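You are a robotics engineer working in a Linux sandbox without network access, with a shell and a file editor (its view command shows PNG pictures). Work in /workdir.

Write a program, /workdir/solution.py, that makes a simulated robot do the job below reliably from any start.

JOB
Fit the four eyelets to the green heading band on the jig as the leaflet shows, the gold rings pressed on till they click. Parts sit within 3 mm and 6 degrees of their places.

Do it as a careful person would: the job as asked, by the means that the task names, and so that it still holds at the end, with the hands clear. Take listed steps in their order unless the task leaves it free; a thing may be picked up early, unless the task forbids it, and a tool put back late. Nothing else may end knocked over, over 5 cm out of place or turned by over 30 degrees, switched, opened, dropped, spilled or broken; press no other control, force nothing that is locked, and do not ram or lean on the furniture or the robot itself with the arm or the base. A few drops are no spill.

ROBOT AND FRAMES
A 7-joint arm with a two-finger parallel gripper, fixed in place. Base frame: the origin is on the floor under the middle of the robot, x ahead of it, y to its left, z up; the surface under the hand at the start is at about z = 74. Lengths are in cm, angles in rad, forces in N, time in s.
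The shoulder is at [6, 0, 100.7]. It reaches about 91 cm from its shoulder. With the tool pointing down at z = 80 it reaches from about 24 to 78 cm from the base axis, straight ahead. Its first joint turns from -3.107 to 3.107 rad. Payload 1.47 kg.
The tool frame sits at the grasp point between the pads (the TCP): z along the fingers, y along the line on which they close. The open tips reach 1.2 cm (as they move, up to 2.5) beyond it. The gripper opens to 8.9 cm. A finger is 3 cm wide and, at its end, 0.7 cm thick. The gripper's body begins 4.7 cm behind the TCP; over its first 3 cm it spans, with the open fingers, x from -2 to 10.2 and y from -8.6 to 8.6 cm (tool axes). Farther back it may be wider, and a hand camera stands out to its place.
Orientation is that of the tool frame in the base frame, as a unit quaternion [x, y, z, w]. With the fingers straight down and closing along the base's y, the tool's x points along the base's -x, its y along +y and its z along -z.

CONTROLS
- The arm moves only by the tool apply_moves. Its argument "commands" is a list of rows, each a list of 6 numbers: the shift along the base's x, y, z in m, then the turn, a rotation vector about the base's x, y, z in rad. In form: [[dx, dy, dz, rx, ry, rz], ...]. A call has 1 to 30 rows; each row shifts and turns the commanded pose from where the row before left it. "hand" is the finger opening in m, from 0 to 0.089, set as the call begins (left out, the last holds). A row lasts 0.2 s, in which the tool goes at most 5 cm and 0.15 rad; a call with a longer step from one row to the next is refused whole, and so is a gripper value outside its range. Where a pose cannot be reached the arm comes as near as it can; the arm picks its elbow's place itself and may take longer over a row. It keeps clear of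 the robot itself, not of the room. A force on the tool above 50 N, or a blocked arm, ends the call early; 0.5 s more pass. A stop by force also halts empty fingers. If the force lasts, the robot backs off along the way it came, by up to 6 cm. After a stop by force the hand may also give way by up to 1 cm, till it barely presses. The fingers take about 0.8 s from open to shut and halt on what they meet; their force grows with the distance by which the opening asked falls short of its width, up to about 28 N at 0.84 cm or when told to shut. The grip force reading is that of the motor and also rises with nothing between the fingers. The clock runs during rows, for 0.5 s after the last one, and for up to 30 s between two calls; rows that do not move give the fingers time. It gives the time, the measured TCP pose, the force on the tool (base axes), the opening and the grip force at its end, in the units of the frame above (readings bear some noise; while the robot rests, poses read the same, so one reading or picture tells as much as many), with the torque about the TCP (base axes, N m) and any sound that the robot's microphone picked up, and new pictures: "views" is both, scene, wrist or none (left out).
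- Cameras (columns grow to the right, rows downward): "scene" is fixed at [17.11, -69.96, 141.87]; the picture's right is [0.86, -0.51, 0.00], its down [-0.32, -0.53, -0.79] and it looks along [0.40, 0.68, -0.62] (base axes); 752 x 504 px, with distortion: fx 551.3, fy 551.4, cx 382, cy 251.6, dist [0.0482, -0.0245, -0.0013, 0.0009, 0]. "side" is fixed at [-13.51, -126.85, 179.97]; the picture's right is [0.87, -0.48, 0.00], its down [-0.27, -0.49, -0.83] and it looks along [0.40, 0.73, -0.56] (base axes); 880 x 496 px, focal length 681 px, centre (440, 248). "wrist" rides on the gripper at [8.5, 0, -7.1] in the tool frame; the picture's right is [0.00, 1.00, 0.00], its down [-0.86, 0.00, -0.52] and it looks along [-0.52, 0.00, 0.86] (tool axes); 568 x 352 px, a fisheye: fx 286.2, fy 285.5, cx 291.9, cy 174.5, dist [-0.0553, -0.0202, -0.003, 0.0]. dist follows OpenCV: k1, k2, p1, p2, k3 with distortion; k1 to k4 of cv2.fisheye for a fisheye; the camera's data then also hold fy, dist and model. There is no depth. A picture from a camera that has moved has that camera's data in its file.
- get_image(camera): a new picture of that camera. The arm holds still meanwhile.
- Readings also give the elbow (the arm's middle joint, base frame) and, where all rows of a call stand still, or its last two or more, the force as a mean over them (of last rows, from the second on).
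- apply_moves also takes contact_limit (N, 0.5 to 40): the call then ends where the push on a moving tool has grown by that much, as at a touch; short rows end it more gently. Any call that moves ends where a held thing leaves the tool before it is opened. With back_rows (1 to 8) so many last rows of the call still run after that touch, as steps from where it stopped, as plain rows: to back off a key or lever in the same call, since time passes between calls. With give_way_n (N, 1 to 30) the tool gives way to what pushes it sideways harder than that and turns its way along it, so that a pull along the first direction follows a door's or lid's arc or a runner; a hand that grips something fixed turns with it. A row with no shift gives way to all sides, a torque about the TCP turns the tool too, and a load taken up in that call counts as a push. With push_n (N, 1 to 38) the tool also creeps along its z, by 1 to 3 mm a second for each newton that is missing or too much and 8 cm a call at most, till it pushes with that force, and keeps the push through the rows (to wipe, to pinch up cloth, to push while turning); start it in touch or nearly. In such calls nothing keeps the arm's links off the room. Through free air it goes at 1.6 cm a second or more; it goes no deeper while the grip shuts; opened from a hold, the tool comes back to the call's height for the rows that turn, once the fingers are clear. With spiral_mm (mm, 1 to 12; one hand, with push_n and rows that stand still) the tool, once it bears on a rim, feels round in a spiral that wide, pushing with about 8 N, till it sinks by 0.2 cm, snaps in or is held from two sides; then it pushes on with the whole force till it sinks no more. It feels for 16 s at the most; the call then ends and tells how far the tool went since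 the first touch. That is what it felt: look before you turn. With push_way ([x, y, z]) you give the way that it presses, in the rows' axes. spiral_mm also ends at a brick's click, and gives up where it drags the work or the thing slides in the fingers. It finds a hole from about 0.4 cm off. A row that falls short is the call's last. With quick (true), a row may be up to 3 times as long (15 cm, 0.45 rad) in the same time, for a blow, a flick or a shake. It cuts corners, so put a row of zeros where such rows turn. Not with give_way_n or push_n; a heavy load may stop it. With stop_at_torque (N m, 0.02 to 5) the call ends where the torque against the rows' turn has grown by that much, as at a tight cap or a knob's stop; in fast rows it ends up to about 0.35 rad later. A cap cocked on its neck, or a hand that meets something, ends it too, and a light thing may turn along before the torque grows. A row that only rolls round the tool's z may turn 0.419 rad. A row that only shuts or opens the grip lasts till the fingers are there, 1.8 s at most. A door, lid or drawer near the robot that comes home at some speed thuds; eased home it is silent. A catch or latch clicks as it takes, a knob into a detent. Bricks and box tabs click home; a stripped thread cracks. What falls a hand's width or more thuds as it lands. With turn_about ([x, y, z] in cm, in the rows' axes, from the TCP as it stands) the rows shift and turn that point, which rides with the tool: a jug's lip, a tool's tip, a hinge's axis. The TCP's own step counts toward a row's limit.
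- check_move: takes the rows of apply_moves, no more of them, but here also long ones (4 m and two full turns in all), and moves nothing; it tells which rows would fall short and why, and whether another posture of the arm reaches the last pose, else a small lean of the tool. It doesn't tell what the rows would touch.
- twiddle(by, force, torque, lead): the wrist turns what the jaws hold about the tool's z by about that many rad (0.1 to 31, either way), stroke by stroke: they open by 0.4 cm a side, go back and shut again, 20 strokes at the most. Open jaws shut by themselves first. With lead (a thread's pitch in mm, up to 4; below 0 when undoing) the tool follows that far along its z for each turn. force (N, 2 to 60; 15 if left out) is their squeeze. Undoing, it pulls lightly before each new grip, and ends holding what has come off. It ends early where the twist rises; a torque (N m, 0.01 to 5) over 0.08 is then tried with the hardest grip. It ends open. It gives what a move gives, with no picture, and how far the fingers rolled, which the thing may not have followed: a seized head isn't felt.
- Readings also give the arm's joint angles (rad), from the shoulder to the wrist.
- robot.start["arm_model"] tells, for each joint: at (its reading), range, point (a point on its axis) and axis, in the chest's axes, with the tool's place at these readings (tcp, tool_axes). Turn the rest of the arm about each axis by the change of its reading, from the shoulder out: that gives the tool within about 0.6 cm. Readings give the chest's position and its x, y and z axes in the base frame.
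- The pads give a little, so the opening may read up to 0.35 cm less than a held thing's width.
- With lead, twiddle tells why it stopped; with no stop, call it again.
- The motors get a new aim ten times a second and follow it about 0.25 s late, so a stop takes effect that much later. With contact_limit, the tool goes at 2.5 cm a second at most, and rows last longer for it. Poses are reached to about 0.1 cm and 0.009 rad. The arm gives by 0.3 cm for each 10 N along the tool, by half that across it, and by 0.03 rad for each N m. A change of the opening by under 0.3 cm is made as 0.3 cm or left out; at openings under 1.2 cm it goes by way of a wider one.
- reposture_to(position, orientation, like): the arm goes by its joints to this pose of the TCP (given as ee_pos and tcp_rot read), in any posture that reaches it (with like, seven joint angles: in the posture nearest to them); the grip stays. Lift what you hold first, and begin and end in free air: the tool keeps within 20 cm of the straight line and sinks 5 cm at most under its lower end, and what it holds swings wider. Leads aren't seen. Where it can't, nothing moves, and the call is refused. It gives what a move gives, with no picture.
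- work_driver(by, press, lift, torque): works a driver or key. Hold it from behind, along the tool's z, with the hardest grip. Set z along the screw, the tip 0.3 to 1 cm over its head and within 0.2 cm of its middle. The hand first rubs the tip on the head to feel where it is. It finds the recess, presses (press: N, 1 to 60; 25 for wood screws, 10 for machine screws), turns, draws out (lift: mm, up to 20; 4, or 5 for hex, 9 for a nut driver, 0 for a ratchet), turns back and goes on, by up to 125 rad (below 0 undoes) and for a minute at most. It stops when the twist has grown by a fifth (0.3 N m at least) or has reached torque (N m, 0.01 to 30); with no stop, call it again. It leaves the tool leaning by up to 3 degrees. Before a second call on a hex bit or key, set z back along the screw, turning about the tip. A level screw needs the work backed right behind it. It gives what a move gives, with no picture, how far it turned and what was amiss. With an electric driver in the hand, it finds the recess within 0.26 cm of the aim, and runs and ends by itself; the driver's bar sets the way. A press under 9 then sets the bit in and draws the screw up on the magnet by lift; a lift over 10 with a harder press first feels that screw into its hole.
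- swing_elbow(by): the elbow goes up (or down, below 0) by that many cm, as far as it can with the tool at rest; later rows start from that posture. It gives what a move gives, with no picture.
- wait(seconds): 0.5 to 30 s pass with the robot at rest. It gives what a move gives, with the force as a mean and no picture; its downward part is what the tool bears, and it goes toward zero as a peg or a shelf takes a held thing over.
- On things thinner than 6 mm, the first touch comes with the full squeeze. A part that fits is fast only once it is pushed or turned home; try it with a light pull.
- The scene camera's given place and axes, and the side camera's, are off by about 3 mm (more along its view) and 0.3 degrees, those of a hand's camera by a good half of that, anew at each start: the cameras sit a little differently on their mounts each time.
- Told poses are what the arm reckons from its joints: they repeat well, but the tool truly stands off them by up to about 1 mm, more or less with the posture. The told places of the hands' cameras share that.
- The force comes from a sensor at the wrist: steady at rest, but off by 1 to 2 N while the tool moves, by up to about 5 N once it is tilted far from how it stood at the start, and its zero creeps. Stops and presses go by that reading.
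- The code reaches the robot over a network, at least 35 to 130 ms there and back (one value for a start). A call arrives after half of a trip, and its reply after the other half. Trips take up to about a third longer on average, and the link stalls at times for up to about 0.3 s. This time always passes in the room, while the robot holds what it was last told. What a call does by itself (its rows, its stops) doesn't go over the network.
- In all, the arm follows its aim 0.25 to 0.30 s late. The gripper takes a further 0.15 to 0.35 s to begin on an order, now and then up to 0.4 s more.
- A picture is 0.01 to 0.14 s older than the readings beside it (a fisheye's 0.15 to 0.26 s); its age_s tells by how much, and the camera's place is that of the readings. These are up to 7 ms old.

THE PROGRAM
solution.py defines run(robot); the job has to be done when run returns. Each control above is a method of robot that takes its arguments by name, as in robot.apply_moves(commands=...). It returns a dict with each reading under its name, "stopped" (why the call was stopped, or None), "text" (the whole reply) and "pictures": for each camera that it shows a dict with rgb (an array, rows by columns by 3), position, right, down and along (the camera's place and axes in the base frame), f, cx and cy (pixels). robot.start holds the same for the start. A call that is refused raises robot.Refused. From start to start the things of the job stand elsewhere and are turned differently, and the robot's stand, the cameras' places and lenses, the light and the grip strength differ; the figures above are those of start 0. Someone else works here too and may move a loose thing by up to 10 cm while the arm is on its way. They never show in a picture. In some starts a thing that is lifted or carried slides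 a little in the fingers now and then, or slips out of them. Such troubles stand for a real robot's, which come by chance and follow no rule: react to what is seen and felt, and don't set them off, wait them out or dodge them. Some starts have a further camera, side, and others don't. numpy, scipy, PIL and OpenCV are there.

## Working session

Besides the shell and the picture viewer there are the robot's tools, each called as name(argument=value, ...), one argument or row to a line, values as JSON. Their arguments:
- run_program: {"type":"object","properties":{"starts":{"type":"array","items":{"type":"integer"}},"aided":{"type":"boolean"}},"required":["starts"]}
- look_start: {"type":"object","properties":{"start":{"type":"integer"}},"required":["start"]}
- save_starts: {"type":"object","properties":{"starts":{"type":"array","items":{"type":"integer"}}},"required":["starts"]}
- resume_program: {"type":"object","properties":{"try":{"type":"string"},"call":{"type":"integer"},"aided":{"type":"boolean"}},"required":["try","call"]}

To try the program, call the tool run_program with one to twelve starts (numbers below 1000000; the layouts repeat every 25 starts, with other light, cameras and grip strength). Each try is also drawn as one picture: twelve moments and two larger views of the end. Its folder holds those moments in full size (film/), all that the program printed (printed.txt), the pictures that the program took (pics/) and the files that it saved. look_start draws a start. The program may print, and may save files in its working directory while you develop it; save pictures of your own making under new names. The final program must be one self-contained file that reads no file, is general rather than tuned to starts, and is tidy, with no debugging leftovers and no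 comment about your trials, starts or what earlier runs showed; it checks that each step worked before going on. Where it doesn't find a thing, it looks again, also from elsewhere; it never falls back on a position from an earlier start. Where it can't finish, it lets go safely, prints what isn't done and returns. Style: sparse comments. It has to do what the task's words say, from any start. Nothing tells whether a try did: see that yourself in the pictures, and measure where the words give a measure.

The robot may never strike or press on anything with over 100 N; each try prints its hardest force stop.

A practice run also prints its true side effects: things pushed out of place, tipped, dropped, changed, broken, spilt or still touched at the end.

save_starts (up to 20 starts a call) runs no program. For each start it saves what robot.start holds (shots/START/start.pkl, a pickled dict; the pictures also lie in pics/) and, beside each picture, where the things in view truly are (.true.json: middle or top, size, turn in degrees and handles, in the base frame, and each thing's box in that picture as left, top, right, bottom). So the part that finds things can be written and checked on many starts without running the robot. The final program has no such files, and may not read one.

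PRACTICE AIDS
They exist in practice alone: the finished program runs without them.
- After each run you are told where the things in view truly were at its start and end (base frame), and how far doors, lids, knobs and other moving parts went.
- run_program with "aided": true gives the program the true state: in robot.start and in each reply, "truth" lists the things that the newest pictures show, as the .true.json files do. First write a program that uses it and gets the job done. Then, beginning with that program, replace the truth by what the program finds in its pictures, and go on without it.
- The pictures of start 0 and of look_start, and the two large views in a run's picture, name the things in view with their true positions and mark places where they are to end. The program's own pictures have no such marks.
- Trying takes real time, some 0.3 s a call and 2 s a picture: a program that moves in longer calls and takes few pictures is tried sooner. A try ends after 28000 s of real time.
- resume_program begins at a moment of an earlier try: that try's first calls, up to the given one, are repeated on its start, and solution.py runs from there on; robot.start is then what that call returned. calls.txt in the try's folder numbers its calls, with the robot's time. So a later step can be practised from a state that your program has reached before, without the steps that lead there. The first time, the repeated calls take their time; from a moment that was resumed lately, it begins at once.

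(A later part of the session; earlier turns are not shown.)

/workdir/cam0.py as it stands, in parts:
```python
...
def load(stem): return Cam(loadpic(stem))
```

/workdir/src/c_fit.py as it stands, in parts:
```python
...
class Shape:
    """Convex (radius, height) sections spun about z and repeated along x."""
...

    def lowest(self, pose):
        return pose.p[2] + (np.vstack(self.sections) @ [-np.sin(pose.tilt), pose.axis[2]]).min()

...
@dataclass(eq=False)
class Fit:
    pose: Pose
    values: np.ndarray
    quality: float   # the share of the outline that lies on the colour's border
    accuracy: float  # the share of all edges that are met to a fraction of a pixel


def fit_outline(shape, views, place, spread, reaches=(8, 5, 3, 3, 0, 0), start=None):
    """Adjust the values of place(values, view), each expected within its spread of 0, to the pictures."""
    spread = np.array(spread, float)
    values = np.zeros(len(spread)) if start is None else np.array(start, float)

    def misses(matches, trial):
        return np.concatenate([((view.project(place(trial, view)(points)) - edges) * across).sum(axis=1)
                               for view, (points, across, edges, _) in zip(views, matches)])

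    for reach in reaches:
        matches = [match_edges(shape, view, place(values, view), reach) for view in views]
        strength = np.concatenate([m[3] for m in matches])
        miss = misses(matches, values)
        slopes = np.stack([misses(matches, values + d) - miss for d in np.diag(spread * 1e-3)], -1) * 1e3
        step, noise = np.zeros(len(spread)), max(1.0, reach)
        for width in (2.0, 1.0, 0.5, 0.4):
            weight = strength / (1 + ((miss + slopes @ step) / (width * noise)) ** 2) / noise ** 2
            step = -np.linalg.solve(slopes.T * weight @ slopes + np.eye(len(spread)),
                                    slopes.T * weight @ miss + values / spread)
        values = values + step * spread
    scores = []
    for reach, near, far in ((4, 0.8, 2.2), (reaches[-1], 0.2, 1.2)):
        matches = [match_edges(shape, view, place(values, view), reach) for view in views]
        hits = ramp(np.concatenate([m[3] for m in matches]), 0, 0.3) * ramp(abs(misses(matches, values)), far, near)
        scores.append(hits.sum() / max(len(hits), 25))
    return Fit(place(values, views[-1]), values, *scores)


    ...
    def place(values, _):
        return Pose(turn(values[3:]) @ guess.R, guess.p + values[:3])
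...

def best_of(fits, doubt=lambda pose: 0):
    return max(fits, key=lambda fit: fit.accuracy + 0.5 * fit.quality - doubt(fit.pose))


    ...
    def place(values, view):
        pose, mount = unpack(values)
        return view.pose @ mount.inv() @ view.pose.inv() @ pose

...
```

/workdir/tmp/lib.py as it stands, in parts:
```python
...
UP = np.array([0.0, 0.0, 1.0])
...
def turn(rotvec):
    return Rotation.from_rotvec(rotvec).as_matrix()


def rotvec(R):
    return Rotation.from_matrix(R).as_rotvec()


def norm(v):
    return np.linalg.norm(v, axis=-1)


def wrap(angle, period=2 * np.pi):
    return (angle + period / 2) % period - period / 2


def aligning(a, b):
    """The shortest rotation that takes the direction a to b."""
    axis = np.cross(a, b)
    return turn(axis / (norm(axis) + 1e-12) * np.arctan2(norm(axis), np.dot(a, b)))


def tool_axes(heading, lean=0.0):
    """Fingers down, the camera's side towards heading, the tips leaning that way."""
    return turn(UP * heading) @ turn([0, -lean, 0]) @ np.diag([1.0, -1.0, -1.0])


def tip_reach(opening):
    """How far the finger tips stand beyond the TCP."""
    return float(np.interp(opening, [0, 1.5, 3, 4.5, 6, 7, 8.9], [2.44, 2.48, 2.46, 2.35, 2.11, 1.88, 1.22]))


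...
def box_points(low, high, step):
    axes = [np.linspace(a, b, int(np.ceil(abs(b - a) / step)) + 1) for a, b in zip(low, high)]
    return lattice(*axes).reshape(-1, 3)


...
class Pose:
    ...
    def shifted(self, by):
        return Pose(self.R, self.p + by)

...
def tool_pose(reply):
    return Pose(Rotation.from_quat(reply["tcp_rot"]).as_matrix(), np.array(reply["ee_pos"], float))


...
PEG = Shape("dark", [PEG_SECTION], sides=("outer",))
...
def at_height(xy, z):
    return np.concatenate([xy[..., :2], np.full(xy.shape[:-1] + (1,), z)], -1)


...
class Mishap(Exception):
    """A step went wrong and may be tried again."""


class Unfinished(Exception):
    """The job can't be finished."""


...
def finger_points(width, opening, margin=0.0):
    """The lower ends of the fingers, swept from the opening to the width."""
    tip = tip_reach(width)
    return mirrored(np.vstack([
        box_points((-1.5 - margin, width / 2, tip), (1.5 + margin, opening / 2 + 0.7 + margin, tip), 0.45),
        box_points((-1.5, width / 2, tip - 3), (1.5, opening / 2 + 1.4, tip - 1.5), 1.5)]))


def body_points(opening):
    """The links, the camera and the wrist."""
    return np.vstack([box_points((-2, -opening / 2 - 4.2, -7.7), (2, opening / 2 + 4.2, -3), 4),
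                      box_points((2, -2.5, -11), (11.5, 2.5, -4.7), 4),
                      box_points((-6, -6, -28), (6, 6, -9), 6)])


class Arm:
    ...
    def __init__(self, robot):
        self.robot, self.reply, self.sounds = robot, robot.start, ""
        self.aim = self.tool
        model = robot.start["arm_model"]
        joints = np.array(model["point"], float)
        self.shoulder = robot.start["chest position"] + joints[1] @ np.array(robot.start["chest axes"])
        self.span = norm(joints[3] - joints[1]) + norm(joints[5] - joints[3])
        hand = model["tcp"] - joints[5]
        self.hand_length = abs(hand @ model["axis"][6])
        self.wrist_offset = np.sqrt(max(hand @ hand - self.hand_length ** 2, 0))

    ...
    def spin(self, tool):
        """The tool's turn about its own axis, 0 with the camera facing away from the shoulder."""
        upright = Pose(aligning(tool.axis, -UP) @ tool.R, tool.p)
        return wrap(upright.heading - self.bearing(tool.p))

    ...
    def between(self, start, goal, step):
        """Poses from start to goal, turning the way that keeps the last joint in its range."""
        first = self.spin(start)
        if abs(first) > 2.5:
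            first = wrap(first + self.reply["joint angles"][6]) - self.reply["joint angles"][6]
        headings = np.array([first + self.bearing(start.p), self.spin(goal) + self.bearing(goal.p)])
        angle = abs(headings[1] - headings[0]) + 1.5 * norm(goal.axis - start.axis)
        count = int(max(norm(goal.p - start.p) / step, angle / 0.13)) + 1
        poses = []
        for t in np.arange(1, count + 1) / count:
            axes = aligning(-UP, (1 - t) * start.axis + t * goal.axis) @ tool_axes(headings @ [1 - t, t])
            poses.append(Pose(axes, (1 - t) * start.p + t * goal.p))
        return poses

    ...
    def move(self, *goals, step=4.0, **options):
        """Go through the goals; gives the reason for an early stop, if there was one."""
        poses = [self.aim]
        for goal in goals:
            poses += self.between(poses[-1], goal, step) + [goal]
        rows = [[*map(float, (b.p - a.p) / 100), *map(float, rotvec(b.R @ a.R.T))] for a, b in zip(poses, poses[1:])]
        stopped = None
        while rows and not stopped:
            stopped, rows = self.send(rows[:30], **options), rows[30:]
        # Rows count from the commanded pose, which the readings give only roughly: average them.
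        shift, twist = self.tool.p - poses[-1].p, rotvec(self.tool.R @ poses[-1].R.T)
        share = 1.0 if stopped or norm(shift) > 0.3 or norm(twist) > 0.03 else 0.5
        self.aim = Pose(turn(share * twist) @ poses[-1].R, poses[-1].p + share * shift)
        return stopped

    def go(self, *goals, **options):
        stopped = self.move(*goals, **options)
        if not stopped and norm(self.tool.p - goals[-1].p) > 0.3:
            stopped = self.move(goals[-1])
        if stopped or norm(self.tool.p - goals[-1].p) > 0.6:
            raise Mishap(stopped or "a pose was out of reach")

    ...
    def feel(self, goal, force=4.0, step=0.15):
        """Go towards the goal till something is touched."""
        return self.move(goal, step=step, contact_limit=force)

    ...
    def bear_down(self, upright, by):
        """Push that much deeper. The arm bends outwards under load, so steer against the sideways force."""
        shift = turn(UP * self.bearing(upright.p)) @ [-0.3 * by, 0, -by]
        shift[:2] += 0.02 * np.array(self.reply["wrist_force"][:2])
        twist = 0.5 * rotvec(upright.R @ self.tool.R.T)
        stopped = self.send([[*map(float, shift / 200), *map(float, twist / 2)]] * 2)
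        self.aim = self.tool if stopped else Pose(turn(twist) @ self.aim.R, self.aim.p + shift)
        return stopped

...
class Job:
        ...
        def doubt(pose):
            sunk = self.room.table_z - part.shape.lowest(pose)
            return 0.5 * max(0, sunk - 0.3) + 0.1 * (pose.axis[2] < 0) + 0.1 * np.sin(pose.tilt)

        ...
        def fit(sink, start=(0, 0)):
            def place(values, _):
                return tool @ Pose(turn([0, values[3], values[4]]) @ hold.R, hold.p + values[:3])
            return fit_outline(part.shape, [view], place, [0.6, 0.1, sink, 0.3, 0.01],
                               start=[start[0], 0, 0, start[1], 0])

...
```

resume_program(
  try="012_start8",
  call=102,
)

```text
start 8: the program ran to its end; ended at 159 s after 4 calls; force stops 0; side effects: none; picture: runs/013_start8/film.png
truly, at the start (base frame, cm): collar ring middle [53.9, 37.5, 75.4], turned 149.0 degrees; collar ring middle [56.4, 52.0, 75.5], turned 127.0 degrees; collar ring middle [72.7, 35.0, 74.7], turned 78.0 degrees; collar ring middle [59.9, 62.1, 74.7], turned 33.0 degrees; heading band middle [68.2, 10.0, 75.8], turned -90.0 degrees; face ring middle [55.2, -21.5, 75.3], turned -90.0 degrees; face ring middle [55.1, -30.1, 75.3], turned -96.0 degrees; face ring middle [64.3, -20.4, 75.3], turned -96.0 degrees; face ring middle [63.8, -30.6, 75.3], turned -89.0 degrees
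truly, at the end (base frame, cm): collar ring middle [55.2, -5.0, 76.2], turned 137.0 degrees; collar ring middle [56.4, 52.0, 75.5], turned 127.0 degrees; collar ring middle [55.2, 5.0, 76.2], turned 56.0 degrees; collar ring middle [55.2, 15.0, 76.2], turned 1.0 degrees; heading band middle [68.2, 10.0, 75.8], turned -90.0 degrees; face ring middle [55.2, -21.5, 75.3], turned -90.0 degrees; face ring middle [55.1, -30.1, 75.3], turned -96.0 degrees; face ring middle [64.3, -20.4, 75.3], turned -96.0 degrees; face ring middle [63.8, -30.6, 75.3], turned -89.0 degrees; eyelet leaflet middle [89.7, 7.0, 87.3], turned -80.0 degrees
start 150.5 [55.75, 35.07, 84.52] [ 0.11  0.12 -0.99] [0.789, 1.384, -1.398, 0.487, -1.731, -1.511, 2.88] [30.11, 16.89, 105.18] 15.0 None
time_s: 150.5
ee_pos: [55.75, 35.07, 84.52]
tcp_rot: [0.956, 0.281, 0.071, -0.041]
wrist_force: [0.0, -1.0, 0.5]
ft_torque: [0.14, 0.01, 0.02]
grip_width: 8.89
grip_force: 0.1
joint angles: [0.789, 1.384, -1.398, 0.487, -1.731, -1.511, 2.88]
elbow: [30.11, 16.89, 105.18]
out of reach, approached as far as the arm can: row 1 (row 1: the arm is stretched; short by 3.3 cm and 0.052 rad)
joints allow a turn about the tool's z of: [0.175, -5.934]
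chest position: [0.01, -0.0, 100.7]
chest axes: [[1.0, 0.0, 0.0], [0.0, 1.0, 0.0], [0.0, 0.0, 1.0]]
mid 152.8 [47.98, 12.04, 92.0] [ 0.  0. -1.] [1.115, 0.951, -1.478, 1.696, -2.176, -1.424, 2.339] [21.3, 19.4, 117.28] 25.5 None
swing 154.6 [48.02, 11.99, 92.04] [ 0.  0. -1.] [0.581, 0.463, -0.433, 1.602, -2.927, -1.119, 2.939] [21.69, 7.71, 124.81] 25.5 None
time_s: 154.6
ee_pos: [48.02, 11.99, 92.04]
tcp_rot: [0.989, 0.148, 0.001, -0.002]
wrist_force: [-0.5, -1.0, 0.4]
ft_torque: [0.14, -0.08, 0.0]
grip_width: 8.89
grip_force: 0.1
joint angles: [0.581, 0.463, -0.433, 1.602, -2.927, -1.119, 2.939]
elbow: [21.69, 7.71, 124.81]
out of reach, approached as
repost 158.9 [48.0, 11.97, 92.01] [ 0.  0. -1.] [0.527, -0.058, -0.248, 2.244, -0.012, 0.949, -0.012] [9.6, 0.58, 130.2] 25.5 None
time_s: 158.9
ee_pos: [48.0, 11.97, 92.01]
tcp_rot: [0.989, 0.15, 0.001, -0.002]
wrist_force: [-0.2, -0.9, 0.3]
ft_torque: [0.14, -0.03, 0.0]
grip_width: 8.89
grip_force: 0.0
joint angles: [0.527, -0.058, -0.248, 2.244, -0.012, 0.949, -0.012]
elbow: [9.6, 0.58, 130.2]
chest position: [0.01, -0.0, 10
{'stopped': None, 'text': 'would fall short: row 1 (row 1: the arm is stretched; short by 12.5 cm and 0.0 rad; no clear posture reaches the last pose from here)', 'would fall short': 'row 1 (row 1: the arm is stretched; short by 12.5 cm and 0.0 rad; no clear posture reaches the last pose from here)', 'pictures': {}}
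```

```bash
cd /workdir && cat runs/012_start{2,3,4,5,6,9,10,11,12}/log.txt | python3 -c "
import sys,re,numpy as np
L=sys.stdin.read().split('\n'); D={}
def fl(l):
    m=re.search(r'fit_level (\w+) \S+ \[(.*)\] (\S+)',l); v=np.array(m[2].split(),float); return np.hypot(*v[:2]),float(m[3])
for i,l in enumerate(L):
    if not l or not l[:6].strip().replace('.','').isdigit() or float(l[:6])>250 and 'gold_sits' not in l: continue
    if 'collar_sits' in l: D.setdefault('flange'+l[-6:],[]).append(fl(L[i-2])); D.setdefault('rim'+l[-6:],[]).append(fl(L[i-1]))
    if 'band_sits' in l: D.setdefault('band'+l[-6:],[]).append(fl(L[i-1]))
    if 'gold_sits' in l: D.setdefault('gold'+l[-6:],[]).append(fl(L[i-1]))
    if 'fit_level PEG' in l: D.setdefault('peg',[]).append(fl(l))
for k,v in D.items(): v=np.array(v); print(k,len(v),'off',np.percentile(v[:,0],[50,90,100]).round(2),'q',np.percentile(v[:,1],[0,10,50,100]).round(2))
"; for s in 1 2 3 4 5 6 8 9 10 11 12; do echo -n "$s: "; awk '$1<400' runs/012_start$s/log.txt | grep "press  7\|lower_onto" | sed -e 's/.*give_way.*/g/; s/.*spiral.*/SP/; s/.*\(PEG\|RIM\|0.35\)  -> None \(h=[-0-9.]*\).*/\2;/; s/.*RAISED.*/X;/' | tr '\n' ' '; echo; done; grep bear_down runs/012_start9/log.txt | cut -d'>' -f2 | sed -n 5,14p
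```

```text
peg 36 off [0.03 0.06 0.15] q [1. 1. 1. 1.]
flange True  72 off [0.07 0.13 0.18] q [0.81 0.91 0.95 1.  ]
rim True  72 off [0.05 0.09 0.1 ] q [0.7  0.82 0.93 1.  ]
band True  36 off [0.05 0.08 0.1 ] q [0.75 0.83 0.9  0.97]
gold True  47 off [0.07 0.12 0.2 ] q [0.44 0.74 0.76 0.81]
1: g h=0.04; h=-0.07; g h=0.02; h=0.02; h=0.11; h=0.18; X; h=-0.31; h=-0.38; h=-0.30; 
2: h=0.05; h=0.01; h=-0.04; h=0.00; h=0.17; h=0.20; h=0.15; h=0.15; h=0.25; 
3: h=0.13; X; g h=0.14; g h=0.10; X; h=-0.03; h=0.15; h=0.21; h=0.11; h=0.19; 
4: g SP h=-0.07; h=-0.07; g h=-0.06; h=0.04; h=0.12; h=0.17; h=0.17; h=0.19; 
5: g h=-0.01; g h=-0.01; g h=0.03; g h=-0.02; h=0.14; h=0.13; X; g SP g SP g SP X; 
6: g SP h=-0.15; g h=-0.06; h=-0.06; h=0.06; h=0.18; h=0.09; h=0.15; h=0.15; h=0.13; 
8: g h=-0.05; h=-0.01; h=0.11; 
9: g h=0.20; g h=-0.02; h=-0.03; h=0.10; h=0.14; h=0.19; h=0.14; h=0.14; h=0.16; 
10: g h=-0.10; g h=-0.10; h=-0.12; g h=-0.02; h=0.09; h=0.12; h=-0.29; 
11: g h=-0.06; X; g h=0.01; h=-0.05; g h=-0.10; h=-0.09; h=0.11; h=0.14; h=0.15; h=0.10; 
12: g h=0.21; h=0.05; g h=-0.10; h=-0.09; h=0.16; h=0.22; h=0.17; h=0.14; h=0.11; 
 None | [55.22, 15.03, 79.58] F[-1.7, -1.0, 16.1] w2.69 g0.9 snap
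 None | [55.2, 5.05, 79.72] F[0.0, 0.2, 4.0] w2.55 g0.2 
 None | [55.21, 5.04, 79.72] F[-0.8, 0.2, 6.9] w2.55 g0.7 
 None | [55.22, 5.05, 79.71] F[-1.3, -0.6, 10.3] w2.55 g0.0 
 None | [55.22, 5.06, 79.72] F[-1.4, -0.3, 14.7] w2.55 g1.1 
 None | [55.21, 5.05, 79.71] F[-0.8, -0.1, 17.4] w2.59 g1.3 
 None | [55.22, 5.05, 79.7] F[-1.4, -0.8, 20.8] w2.59 g1.3 
 None | [55.22, 5.06, 79.7] F[-1.0, -0.4, 23.8] w2.59 g1.9 
 None | [55.22, 5.06, 79.69] F[-1.7, 0.0, 26.8] w2.62 g3.2 
 None | [55.19, 5.04, 79.58] F[-2.2, -0.6, 29.1] w2.62 g2.5 snap
```

```bash
cd /workdir && cp -r src tmp/src_v1 && cat > src/e_arm.py <<'E'

# ---------------------------------------------------------------- the arm

class Mishap(Exception):
    """A step went wrong and may be tried again."""


class Unfinished(Exception):
    """The job can't be finished."""


def mirrored(points):
    return np.vstack([points, points * [1, -1, 1]])


def finger_points(width, opening, margin=0.0):
    """The lower ends of the fingers, swept from the opening to the width."""
    tip = tip_reach(width)
    return mirrored(np.vstack([
        box_points((-1.5 - margin, width / 2, tip), (1.5 + margin, opening / 2 + 0.7 + margin, tip), 0.45),
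        box_points((-1.5, width / 2, tip - 3), (1.5, opening / 2 + 1.4, tip - 1.5), 1.5)]))


def body_points(opening):
    """The links, the camera and the wrist."""
    return np.vstack([box_points((-2, -opening / 2 - 4.2, -7.7), (2, opening / 2 + 4.2, -3), 4),
                      box_points((2, -2.5, -11), (10.5, 2.5, -4.7), 4),
                      box_points((10.5, -2.5, -11), (12, 2.5, -7), 5),
                      box_points((-4, -5, -15), (4, 5, -10), 5),
                      box_points((-5, -5, -28), (5, 5, -16), 6)])


def hand_points(opening):
    return np.vstack([body_points(opening), finger_points(opening, opening)])


def row(shift, twist=(0, 0, 0)):
    return [*(float(v) / 100 for v in shift), *map(float, twist)]


class Arm:
    STILL = row((0, 0, 0))

    def __init__(self, robot):
        self.robot, self.reply, self.clicks = robot, robot.start, 0
        self.aim = self.tool
        model = robot.start["arm_model"]
        joints = np.array(model["point"], float)
        self.shoulder = robot.start["chest position"] + joints[1] @ np.array(robot.start["chest axes"])
        self.span = norm(joints[3] - joints[1]) + norm(joints[5] - joints[3])
        hand = model["tcp"] - joints[5]
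        self.hand_length = abs(hand @ model["axis"][6])
        self.wrist_offset = np.sqrt(max(hand @ hand - self.hand_length ** 2, 0))

    @property
    def tool(self):
        return tool_pose(self.reply)

    @property
    def opening(self):
        return self.reply["grip_width"]

    @property
    def push(self):
        return self.reply["wrist_force"][2]

    @property
    def twisted(self):
        """Whether the elbow or the wrist has wandered sideways, which costs reach."""
        joints = self.reply["joint angles"]
        return max(abs(joints[2]), abs(joints[4])) > 0.6

    def bearing(self, point):
        return np.arctan2(point[1] - self.shoulder[1], point[0] - self.shoulder[0])

    def ahead(self, bearing, distance, z):
        return at_height(self.shoulder + turn(UP * bearing) @ [distance, 0, 0], z)

    def spin(self, tool):
        """The tool's turn about its own axis, 0 with the camera facing away from the shoulder."""
        upright = Pose(aligning(tool.axis, -UP) @ tool.R, tool.p)
        return wrap(upright.heading - self.bearing(tool.p))

    def spare_reach(self, tool):
        way = tool([0, 0, -self.hand_length]) - self.shoulder
        along = way @ tool.axis
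        return self.span - np.hypot(along, norm(way - along * tool.axis) - self.wrist_offset)

    def between(self, start, goal, step):
        """Poses from start to goal, turning the way that keeps the last joint in its range."""
        first = self.spin(start)
        if abs(first) > 2.5:
            first = wrap(first + self.reply["joint angles"][6]) - self.reply["joint angles"][6]
        ends = np.array([[*pose.p, *rotvec(aligning(-UP, pose.axis)), spin + self.bearing(pose.p)]
                         for pose, spin in ((start, first), (goal, self.spin(goal)))])
        way = ends[1] - ends[0]
        count = int(max(norm(way[:3]) / step, (norm(way[3:6]) + abs(way[6])) / 0.13)) + 1
        return [Pose(turn(v[3:6]) @ tool_axes(v[6]), v[:3]) for v in np.linspace(*ends, count + 1)[1:]]

    def send(self, rows, opening=None, **options):
        if opening is not None:
            options["hand"] = opening / 100
        self.reply = self.robot.apply_moves(commands=rows, **options)
        self.clicks += any(sound in str(self.reply.get("heard")) for sound in ("snap", "click"))
        return self.reply["stopped"]

    def move(self, *goals, step=4.0, **options):
        """Go through the goals; gives the reason for an early stop, if there was one."""
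        poses = [self.aim]
        for goal in goals:
            poses += self.between(poses[-1], goal, step) + [goal]
        rows = [row(b.p - a.p, rotvec(b.R @ a.R.T)) for a, b in zip(poses, poses[1:])]
        stopped = None
        while rows and not stopped:
            stopped, rows = self.send(rows[:30], **options), rows[30:]
            if "out of reach" in self.reply["text"]:
                break
        # Rows count from the commanded pose, which the readings give only roughly: average them.
        shift, twist = self.tool.p - poses[-1].p, rotvec(self.tool.R @ poses[-1].R.T)
        share = 1.0 if stopped or norm(shift) > 0.3 or norm(twist) > 0.03 else 0.5
        self.aim = Pose(turn(share * twist) @ poses[-1].R, poses[-1].p + share * shift)
        return stopped

    def is_at(self, goal, distance, angle):
        return norm(self.tool.p - goal.p) < distance and norm(rotvec(self.tool.R @ goal.R.T)) < angle

    def go(self, *goals, **options):
        stopped = self.move(*goals, **options)
        if not stopped and not self.is_at(goals[-1], 0.3, 0.03) and self.is_at(goals[-1], 3, 0.3):
            stopped = self.feel(goals[-1], 6, 0.5)
        if stopped or not self.is_at(goals[-1], 0.6, 0.06):
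            raise Mishap(stopped or "a pose was out of reach")

    def settle(self, goal):
        """Go there slowly and exactly."""
        for _ in range(3):
            self.go(goal, step=0.4, contact_limit=6)
            if self.is_at(Pose(goal.R, at_height(goal.p, self.tool.p[2])), 0.06, 0.007):
                break

    def feel(self, goal, force=4.0, step=0.15):
        """Go towards the goal till something is touched."""
        return self.move(goal, step=step, contact_limit=force)

    def rise(self, by, step=0.7):
        goal = self.tool.shifted(UP * by)
        if self.move(goal, step=step):
            self.move(goal, step=step)

    def untwist(self):
        tool = self.tool
        self.reply = self.robot.reposture_to(
            position=tool.p.tolist(), orientation=Rotation.from_matrix(tool.R).as_quat().tolist(),
            like=[float(self.bearing(tool.p)), 0.1, 0, 2.1, 0, 1.1, 0])
        self.aim = self.tool

    def set_opening(self, opening):
        self.send([self.STILL] * 2, opening)

    def press(self, force, **options):
        self.send([self.STILL] * 6, push_n=force, push_way=[0, 0, -1], **options)
        self.aim = self.tool

    def bear_down(self, upright, by):
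        """Push that much deeper. The arm bends outwards under load, so steer against the sideways force."""
        shift = turn(UP * self.bearing(upright.p)) @ [-0.3 * by, 0, -by]
        shift[:2] += 0.02 * np.array(self.reply["wrist_force"][:2])
        twist = 0.5 * rotvec(upright.R @ self.tool.R.T)
        stopped = self.send([row(shift / 2, twist / 2)] * 2)
        self.aim = self.tool if stopped else Pose(turn(twist) @ self.aim.R, self.aim.p + shift)
        return stopped

    def ease_off(self):
        for _ in range(3):
            if self.push > 4:
                self.press(1, give_way_n=1.5)

E
python3 - <<'E'
p='/workdir/src/c_fit.py'; s=open(p).read()
s=s.replace('''    def lowest(self''','''    def overturned(self):
        sections = [[(r, self.height - h) for r, h in corners[::-1]] for corners in self.sections]
        return Shape(self.colour, sections, self.sides, self.creases)

    def lowest(self''')
s=s.replace('''def best_of(fits, doubt=lambda pose: 0):
    return max(fits, key=lambda fit: fit.accuracy + 0.5 * fit.quality - doubt(fit.pose))''','''def best_of(fits, doubt=lambda fit: 0):
    return max(fits, key=lambda fit: fit.accuracy + 0.5 * fit.quality - doubt(fit))''')
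s=s.replace('''class Fit:
''','''class Fit:
    shape: Shape
''').replace("return Fit(place(","return Fit(shape, place(")
open(p,'w').write(s)
E
grep -n "wrist_force" runs/012_start4/log.txt | head -2; grep "g SP" -c runs/012_start4/log.txt; grep -B6 -A1 -m1 spiral runs/012_start4/log.txt | cut -c1-250;  grep -B6 -A1 -m1 spiral runs/012_start6/log.txt | cut -c1-250
```

```text
0
  64.2 grip  -> None J[0.518, 0.183, -0.148, 2.424, 0.058, 0.534, -0.044]
  68.8 check_hold   -> [V20wr, 0.13] P[-0.09 -0.01  2.99] ax[ 0.02 -0.   -1.  ] h-0.00 w2.96 last F(P[ 53.15 -14.32  78.88] ax[ 0.01 -0.    1.  ] h-0.29 v[-0.11  0.03  0.   -0.01  0.  ] q0.73 a0.67)
  68.8     fit_level PEG [V20wr] [-0.02 -0.01  0.  ] 1.00
  73.6 feel  P[ 55.19 -14.98  78.22] ax[ 0.02 -0.   -1.  ] h-0.30  -> stopped in row 9: the force on the tool changed by as much a | [55.16, -14.97, 79.1] F[0.2, -0.1, 0.3] w2.96 g28.4 
  75.5 press  7 {'give_way_n': 1.5} -> None | [55.17, -14.99, 79.08] F[-0.9, -0.4, 5.3] w2.96 g27.8 
  77.6    STOP/HEARD stopped in row 6: it sank and bears again, or is held from two sides; the commanded pose is now the measured one | [55.15, -14.91, 78.45] F[0.4, 0.1, -0.2] w2.96 g27.9 
  77.6 press  7 {'spiral_mm': 5} -> None | [55.15, -14.91, 78.45] F[0.4, 0.1, -0.2] w2.96 g27.9 
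  77.6 lower_onto  P[ 55.18 -14.95  75.53] ax[0. 0. 1.] h-0.30 1.05 0.25 PEG  -> None h=-0.07 J[0.117, 0.443, -0.422, 2.079, 0.291, 0.654, -0.199]
  62.1 grip  -> None J[-0.243, 0.51, 0.815, 2.14, -0.569, 0.723, 0.4]
  67.4 check_hold   -> [V20wr, 0.08] P[-0.13 -0.05  3.05] ax[ 0.02  0.   -1.  ] h-0.00 w3.04 last F(P[ 53.21 -14.31  78.86] ax[ 0.01 -0.    1.  ] h-0.29 v[-0.06 -0.   -0.   -0.01  0.  ] q0.71 a0.66)
  67.4     fit_level PEG [V20wr] [ 0.02 -0.01 -0.  ] 1.00
  71.9 feel  P[ 55.32 -14.97  78.27] ax[ 0.02 -0.01 -1.  ] h-0.29  -> stopped in row 8: the force on the tool changed by as much a | [55.33, -14.93, 79.18] F[0.2, -0.4, 0.1] w3.04 g27.4 
  73.8 press  7 {'give_way_n': 1.5} -> None | [55.25, -14.95, 79.08] F[-1.4, -0.1, 4.7] w3.04 g28.4 
  76.3    STOP/HEARD stopped in row 6: it sank and bears again, or is held from two sides; the commanded pose is now the measured one | [55.19, -14.91, 78.42] F[0.2, -0.4, 0.1] w3.04 g27.8 
  76.3 press  7 {'spiral_mm': 5} -> None | [55.19, -14.91, 78.42] F[0.2, -0.4, 0.1] w3.04 g27.8 
  76.3 lower_onto  P[ 55.24 -14.89  75.51] ax[0. 0. 1.] h-0.29 1.05 0.25 PEG  -> None h=-0.15 J[-0.824, 0.478, 0.55, 2.065, -0.393, 0.684, 0.276]
```

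```bash
cd /workdir && cat > tmp/moved.py <<'E'
import sys,re,json,glob,numpy as np
for d in sorted(glob.glob(f'runs/{sys.argv[1]}_start*')):
    s=int(d.split('start')[1])%25
    T=np.array([t['centre'] for f in glob.glob(f'shots/{s}/pics/*.true.json') for t in json.load(open(f))['things']])
    out=[]
    for l in open(d+'/log.txt'):
        if "{'resting': True} ->" in l:
            p=np.array(re.search(r'last F\(P\[([^]]*)\]',l)[1].split(),float); e=np.hypot(*(T-p)[:,:2].T).min()
            out.append(f'{e:.2f}' if e<0.4 else f'({l[:6].strip()}s {p[0]:.0f},{p[1]:.0f} d{e:.1f})')
    print(d[5:],*out[:10])
E
python3 tmp/moved.py 012
```

```text
012_start1 0.09 0.12 0.17 0.06 0.09 0.08 (275.8s 55,5 d16.1) 0.16 (338.4s 55,5 d16.2) (369.6s 55,5 d16.2)
012_start10 0.21 0.20 0.24 0.12 0.20 0.17 (311.5s 55,15 d19.9) 0.13 (498.6s 55,15 d19.9) 0.14
012_start11 0.11 0.16 (111.0s 53,-1 d15.4) 0.13 0.20 0.07 0.08 0.13 0.14 0.12
012_start12 0.09 0.06 0.12 0.14 0.04 0.05 0.19 0.06 0.15
012_start2 0.17 (91.3s 46,12 d7.2) 0.21 0.15 0.25 0.10 0.16 0.13 0.06 (400.8s 55,-15 d17.6)
012_start3 0.15 0.13 (109.8s 53,-15 d15.6) 0.13 0.10 0.23 0.08 0.05 0.08 0.07
012_start4 0.13 0.20 0.14 0.17 0.06 0.09 0.09 0.12 0.10 (504.2s 55,-4 d13.6)
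012_start5 0.28 0.29 0.20 0.25 0.08 0.05 (271.2s 55,15 d14.4) 0.07 (399.4s 54,14 d15.3) (529.6s 62,15 d15.2)
012_start6 0.12 0.12 0.15 (159.4s 76,21 d7.9) 0.17 0.09 0.20 0.24 0.21
012_start7 0.20 (79.9s 48,5 d20.3) 0.11 0.33 0.19 (462.2s 48,11 d13.8)
012_start8 0.18 0.12 0.10
012_start9 0.10 0.12 0.16 (151.9s 56,26 d0.4) 0.09 0.02 0.14 0.19 0.16
```

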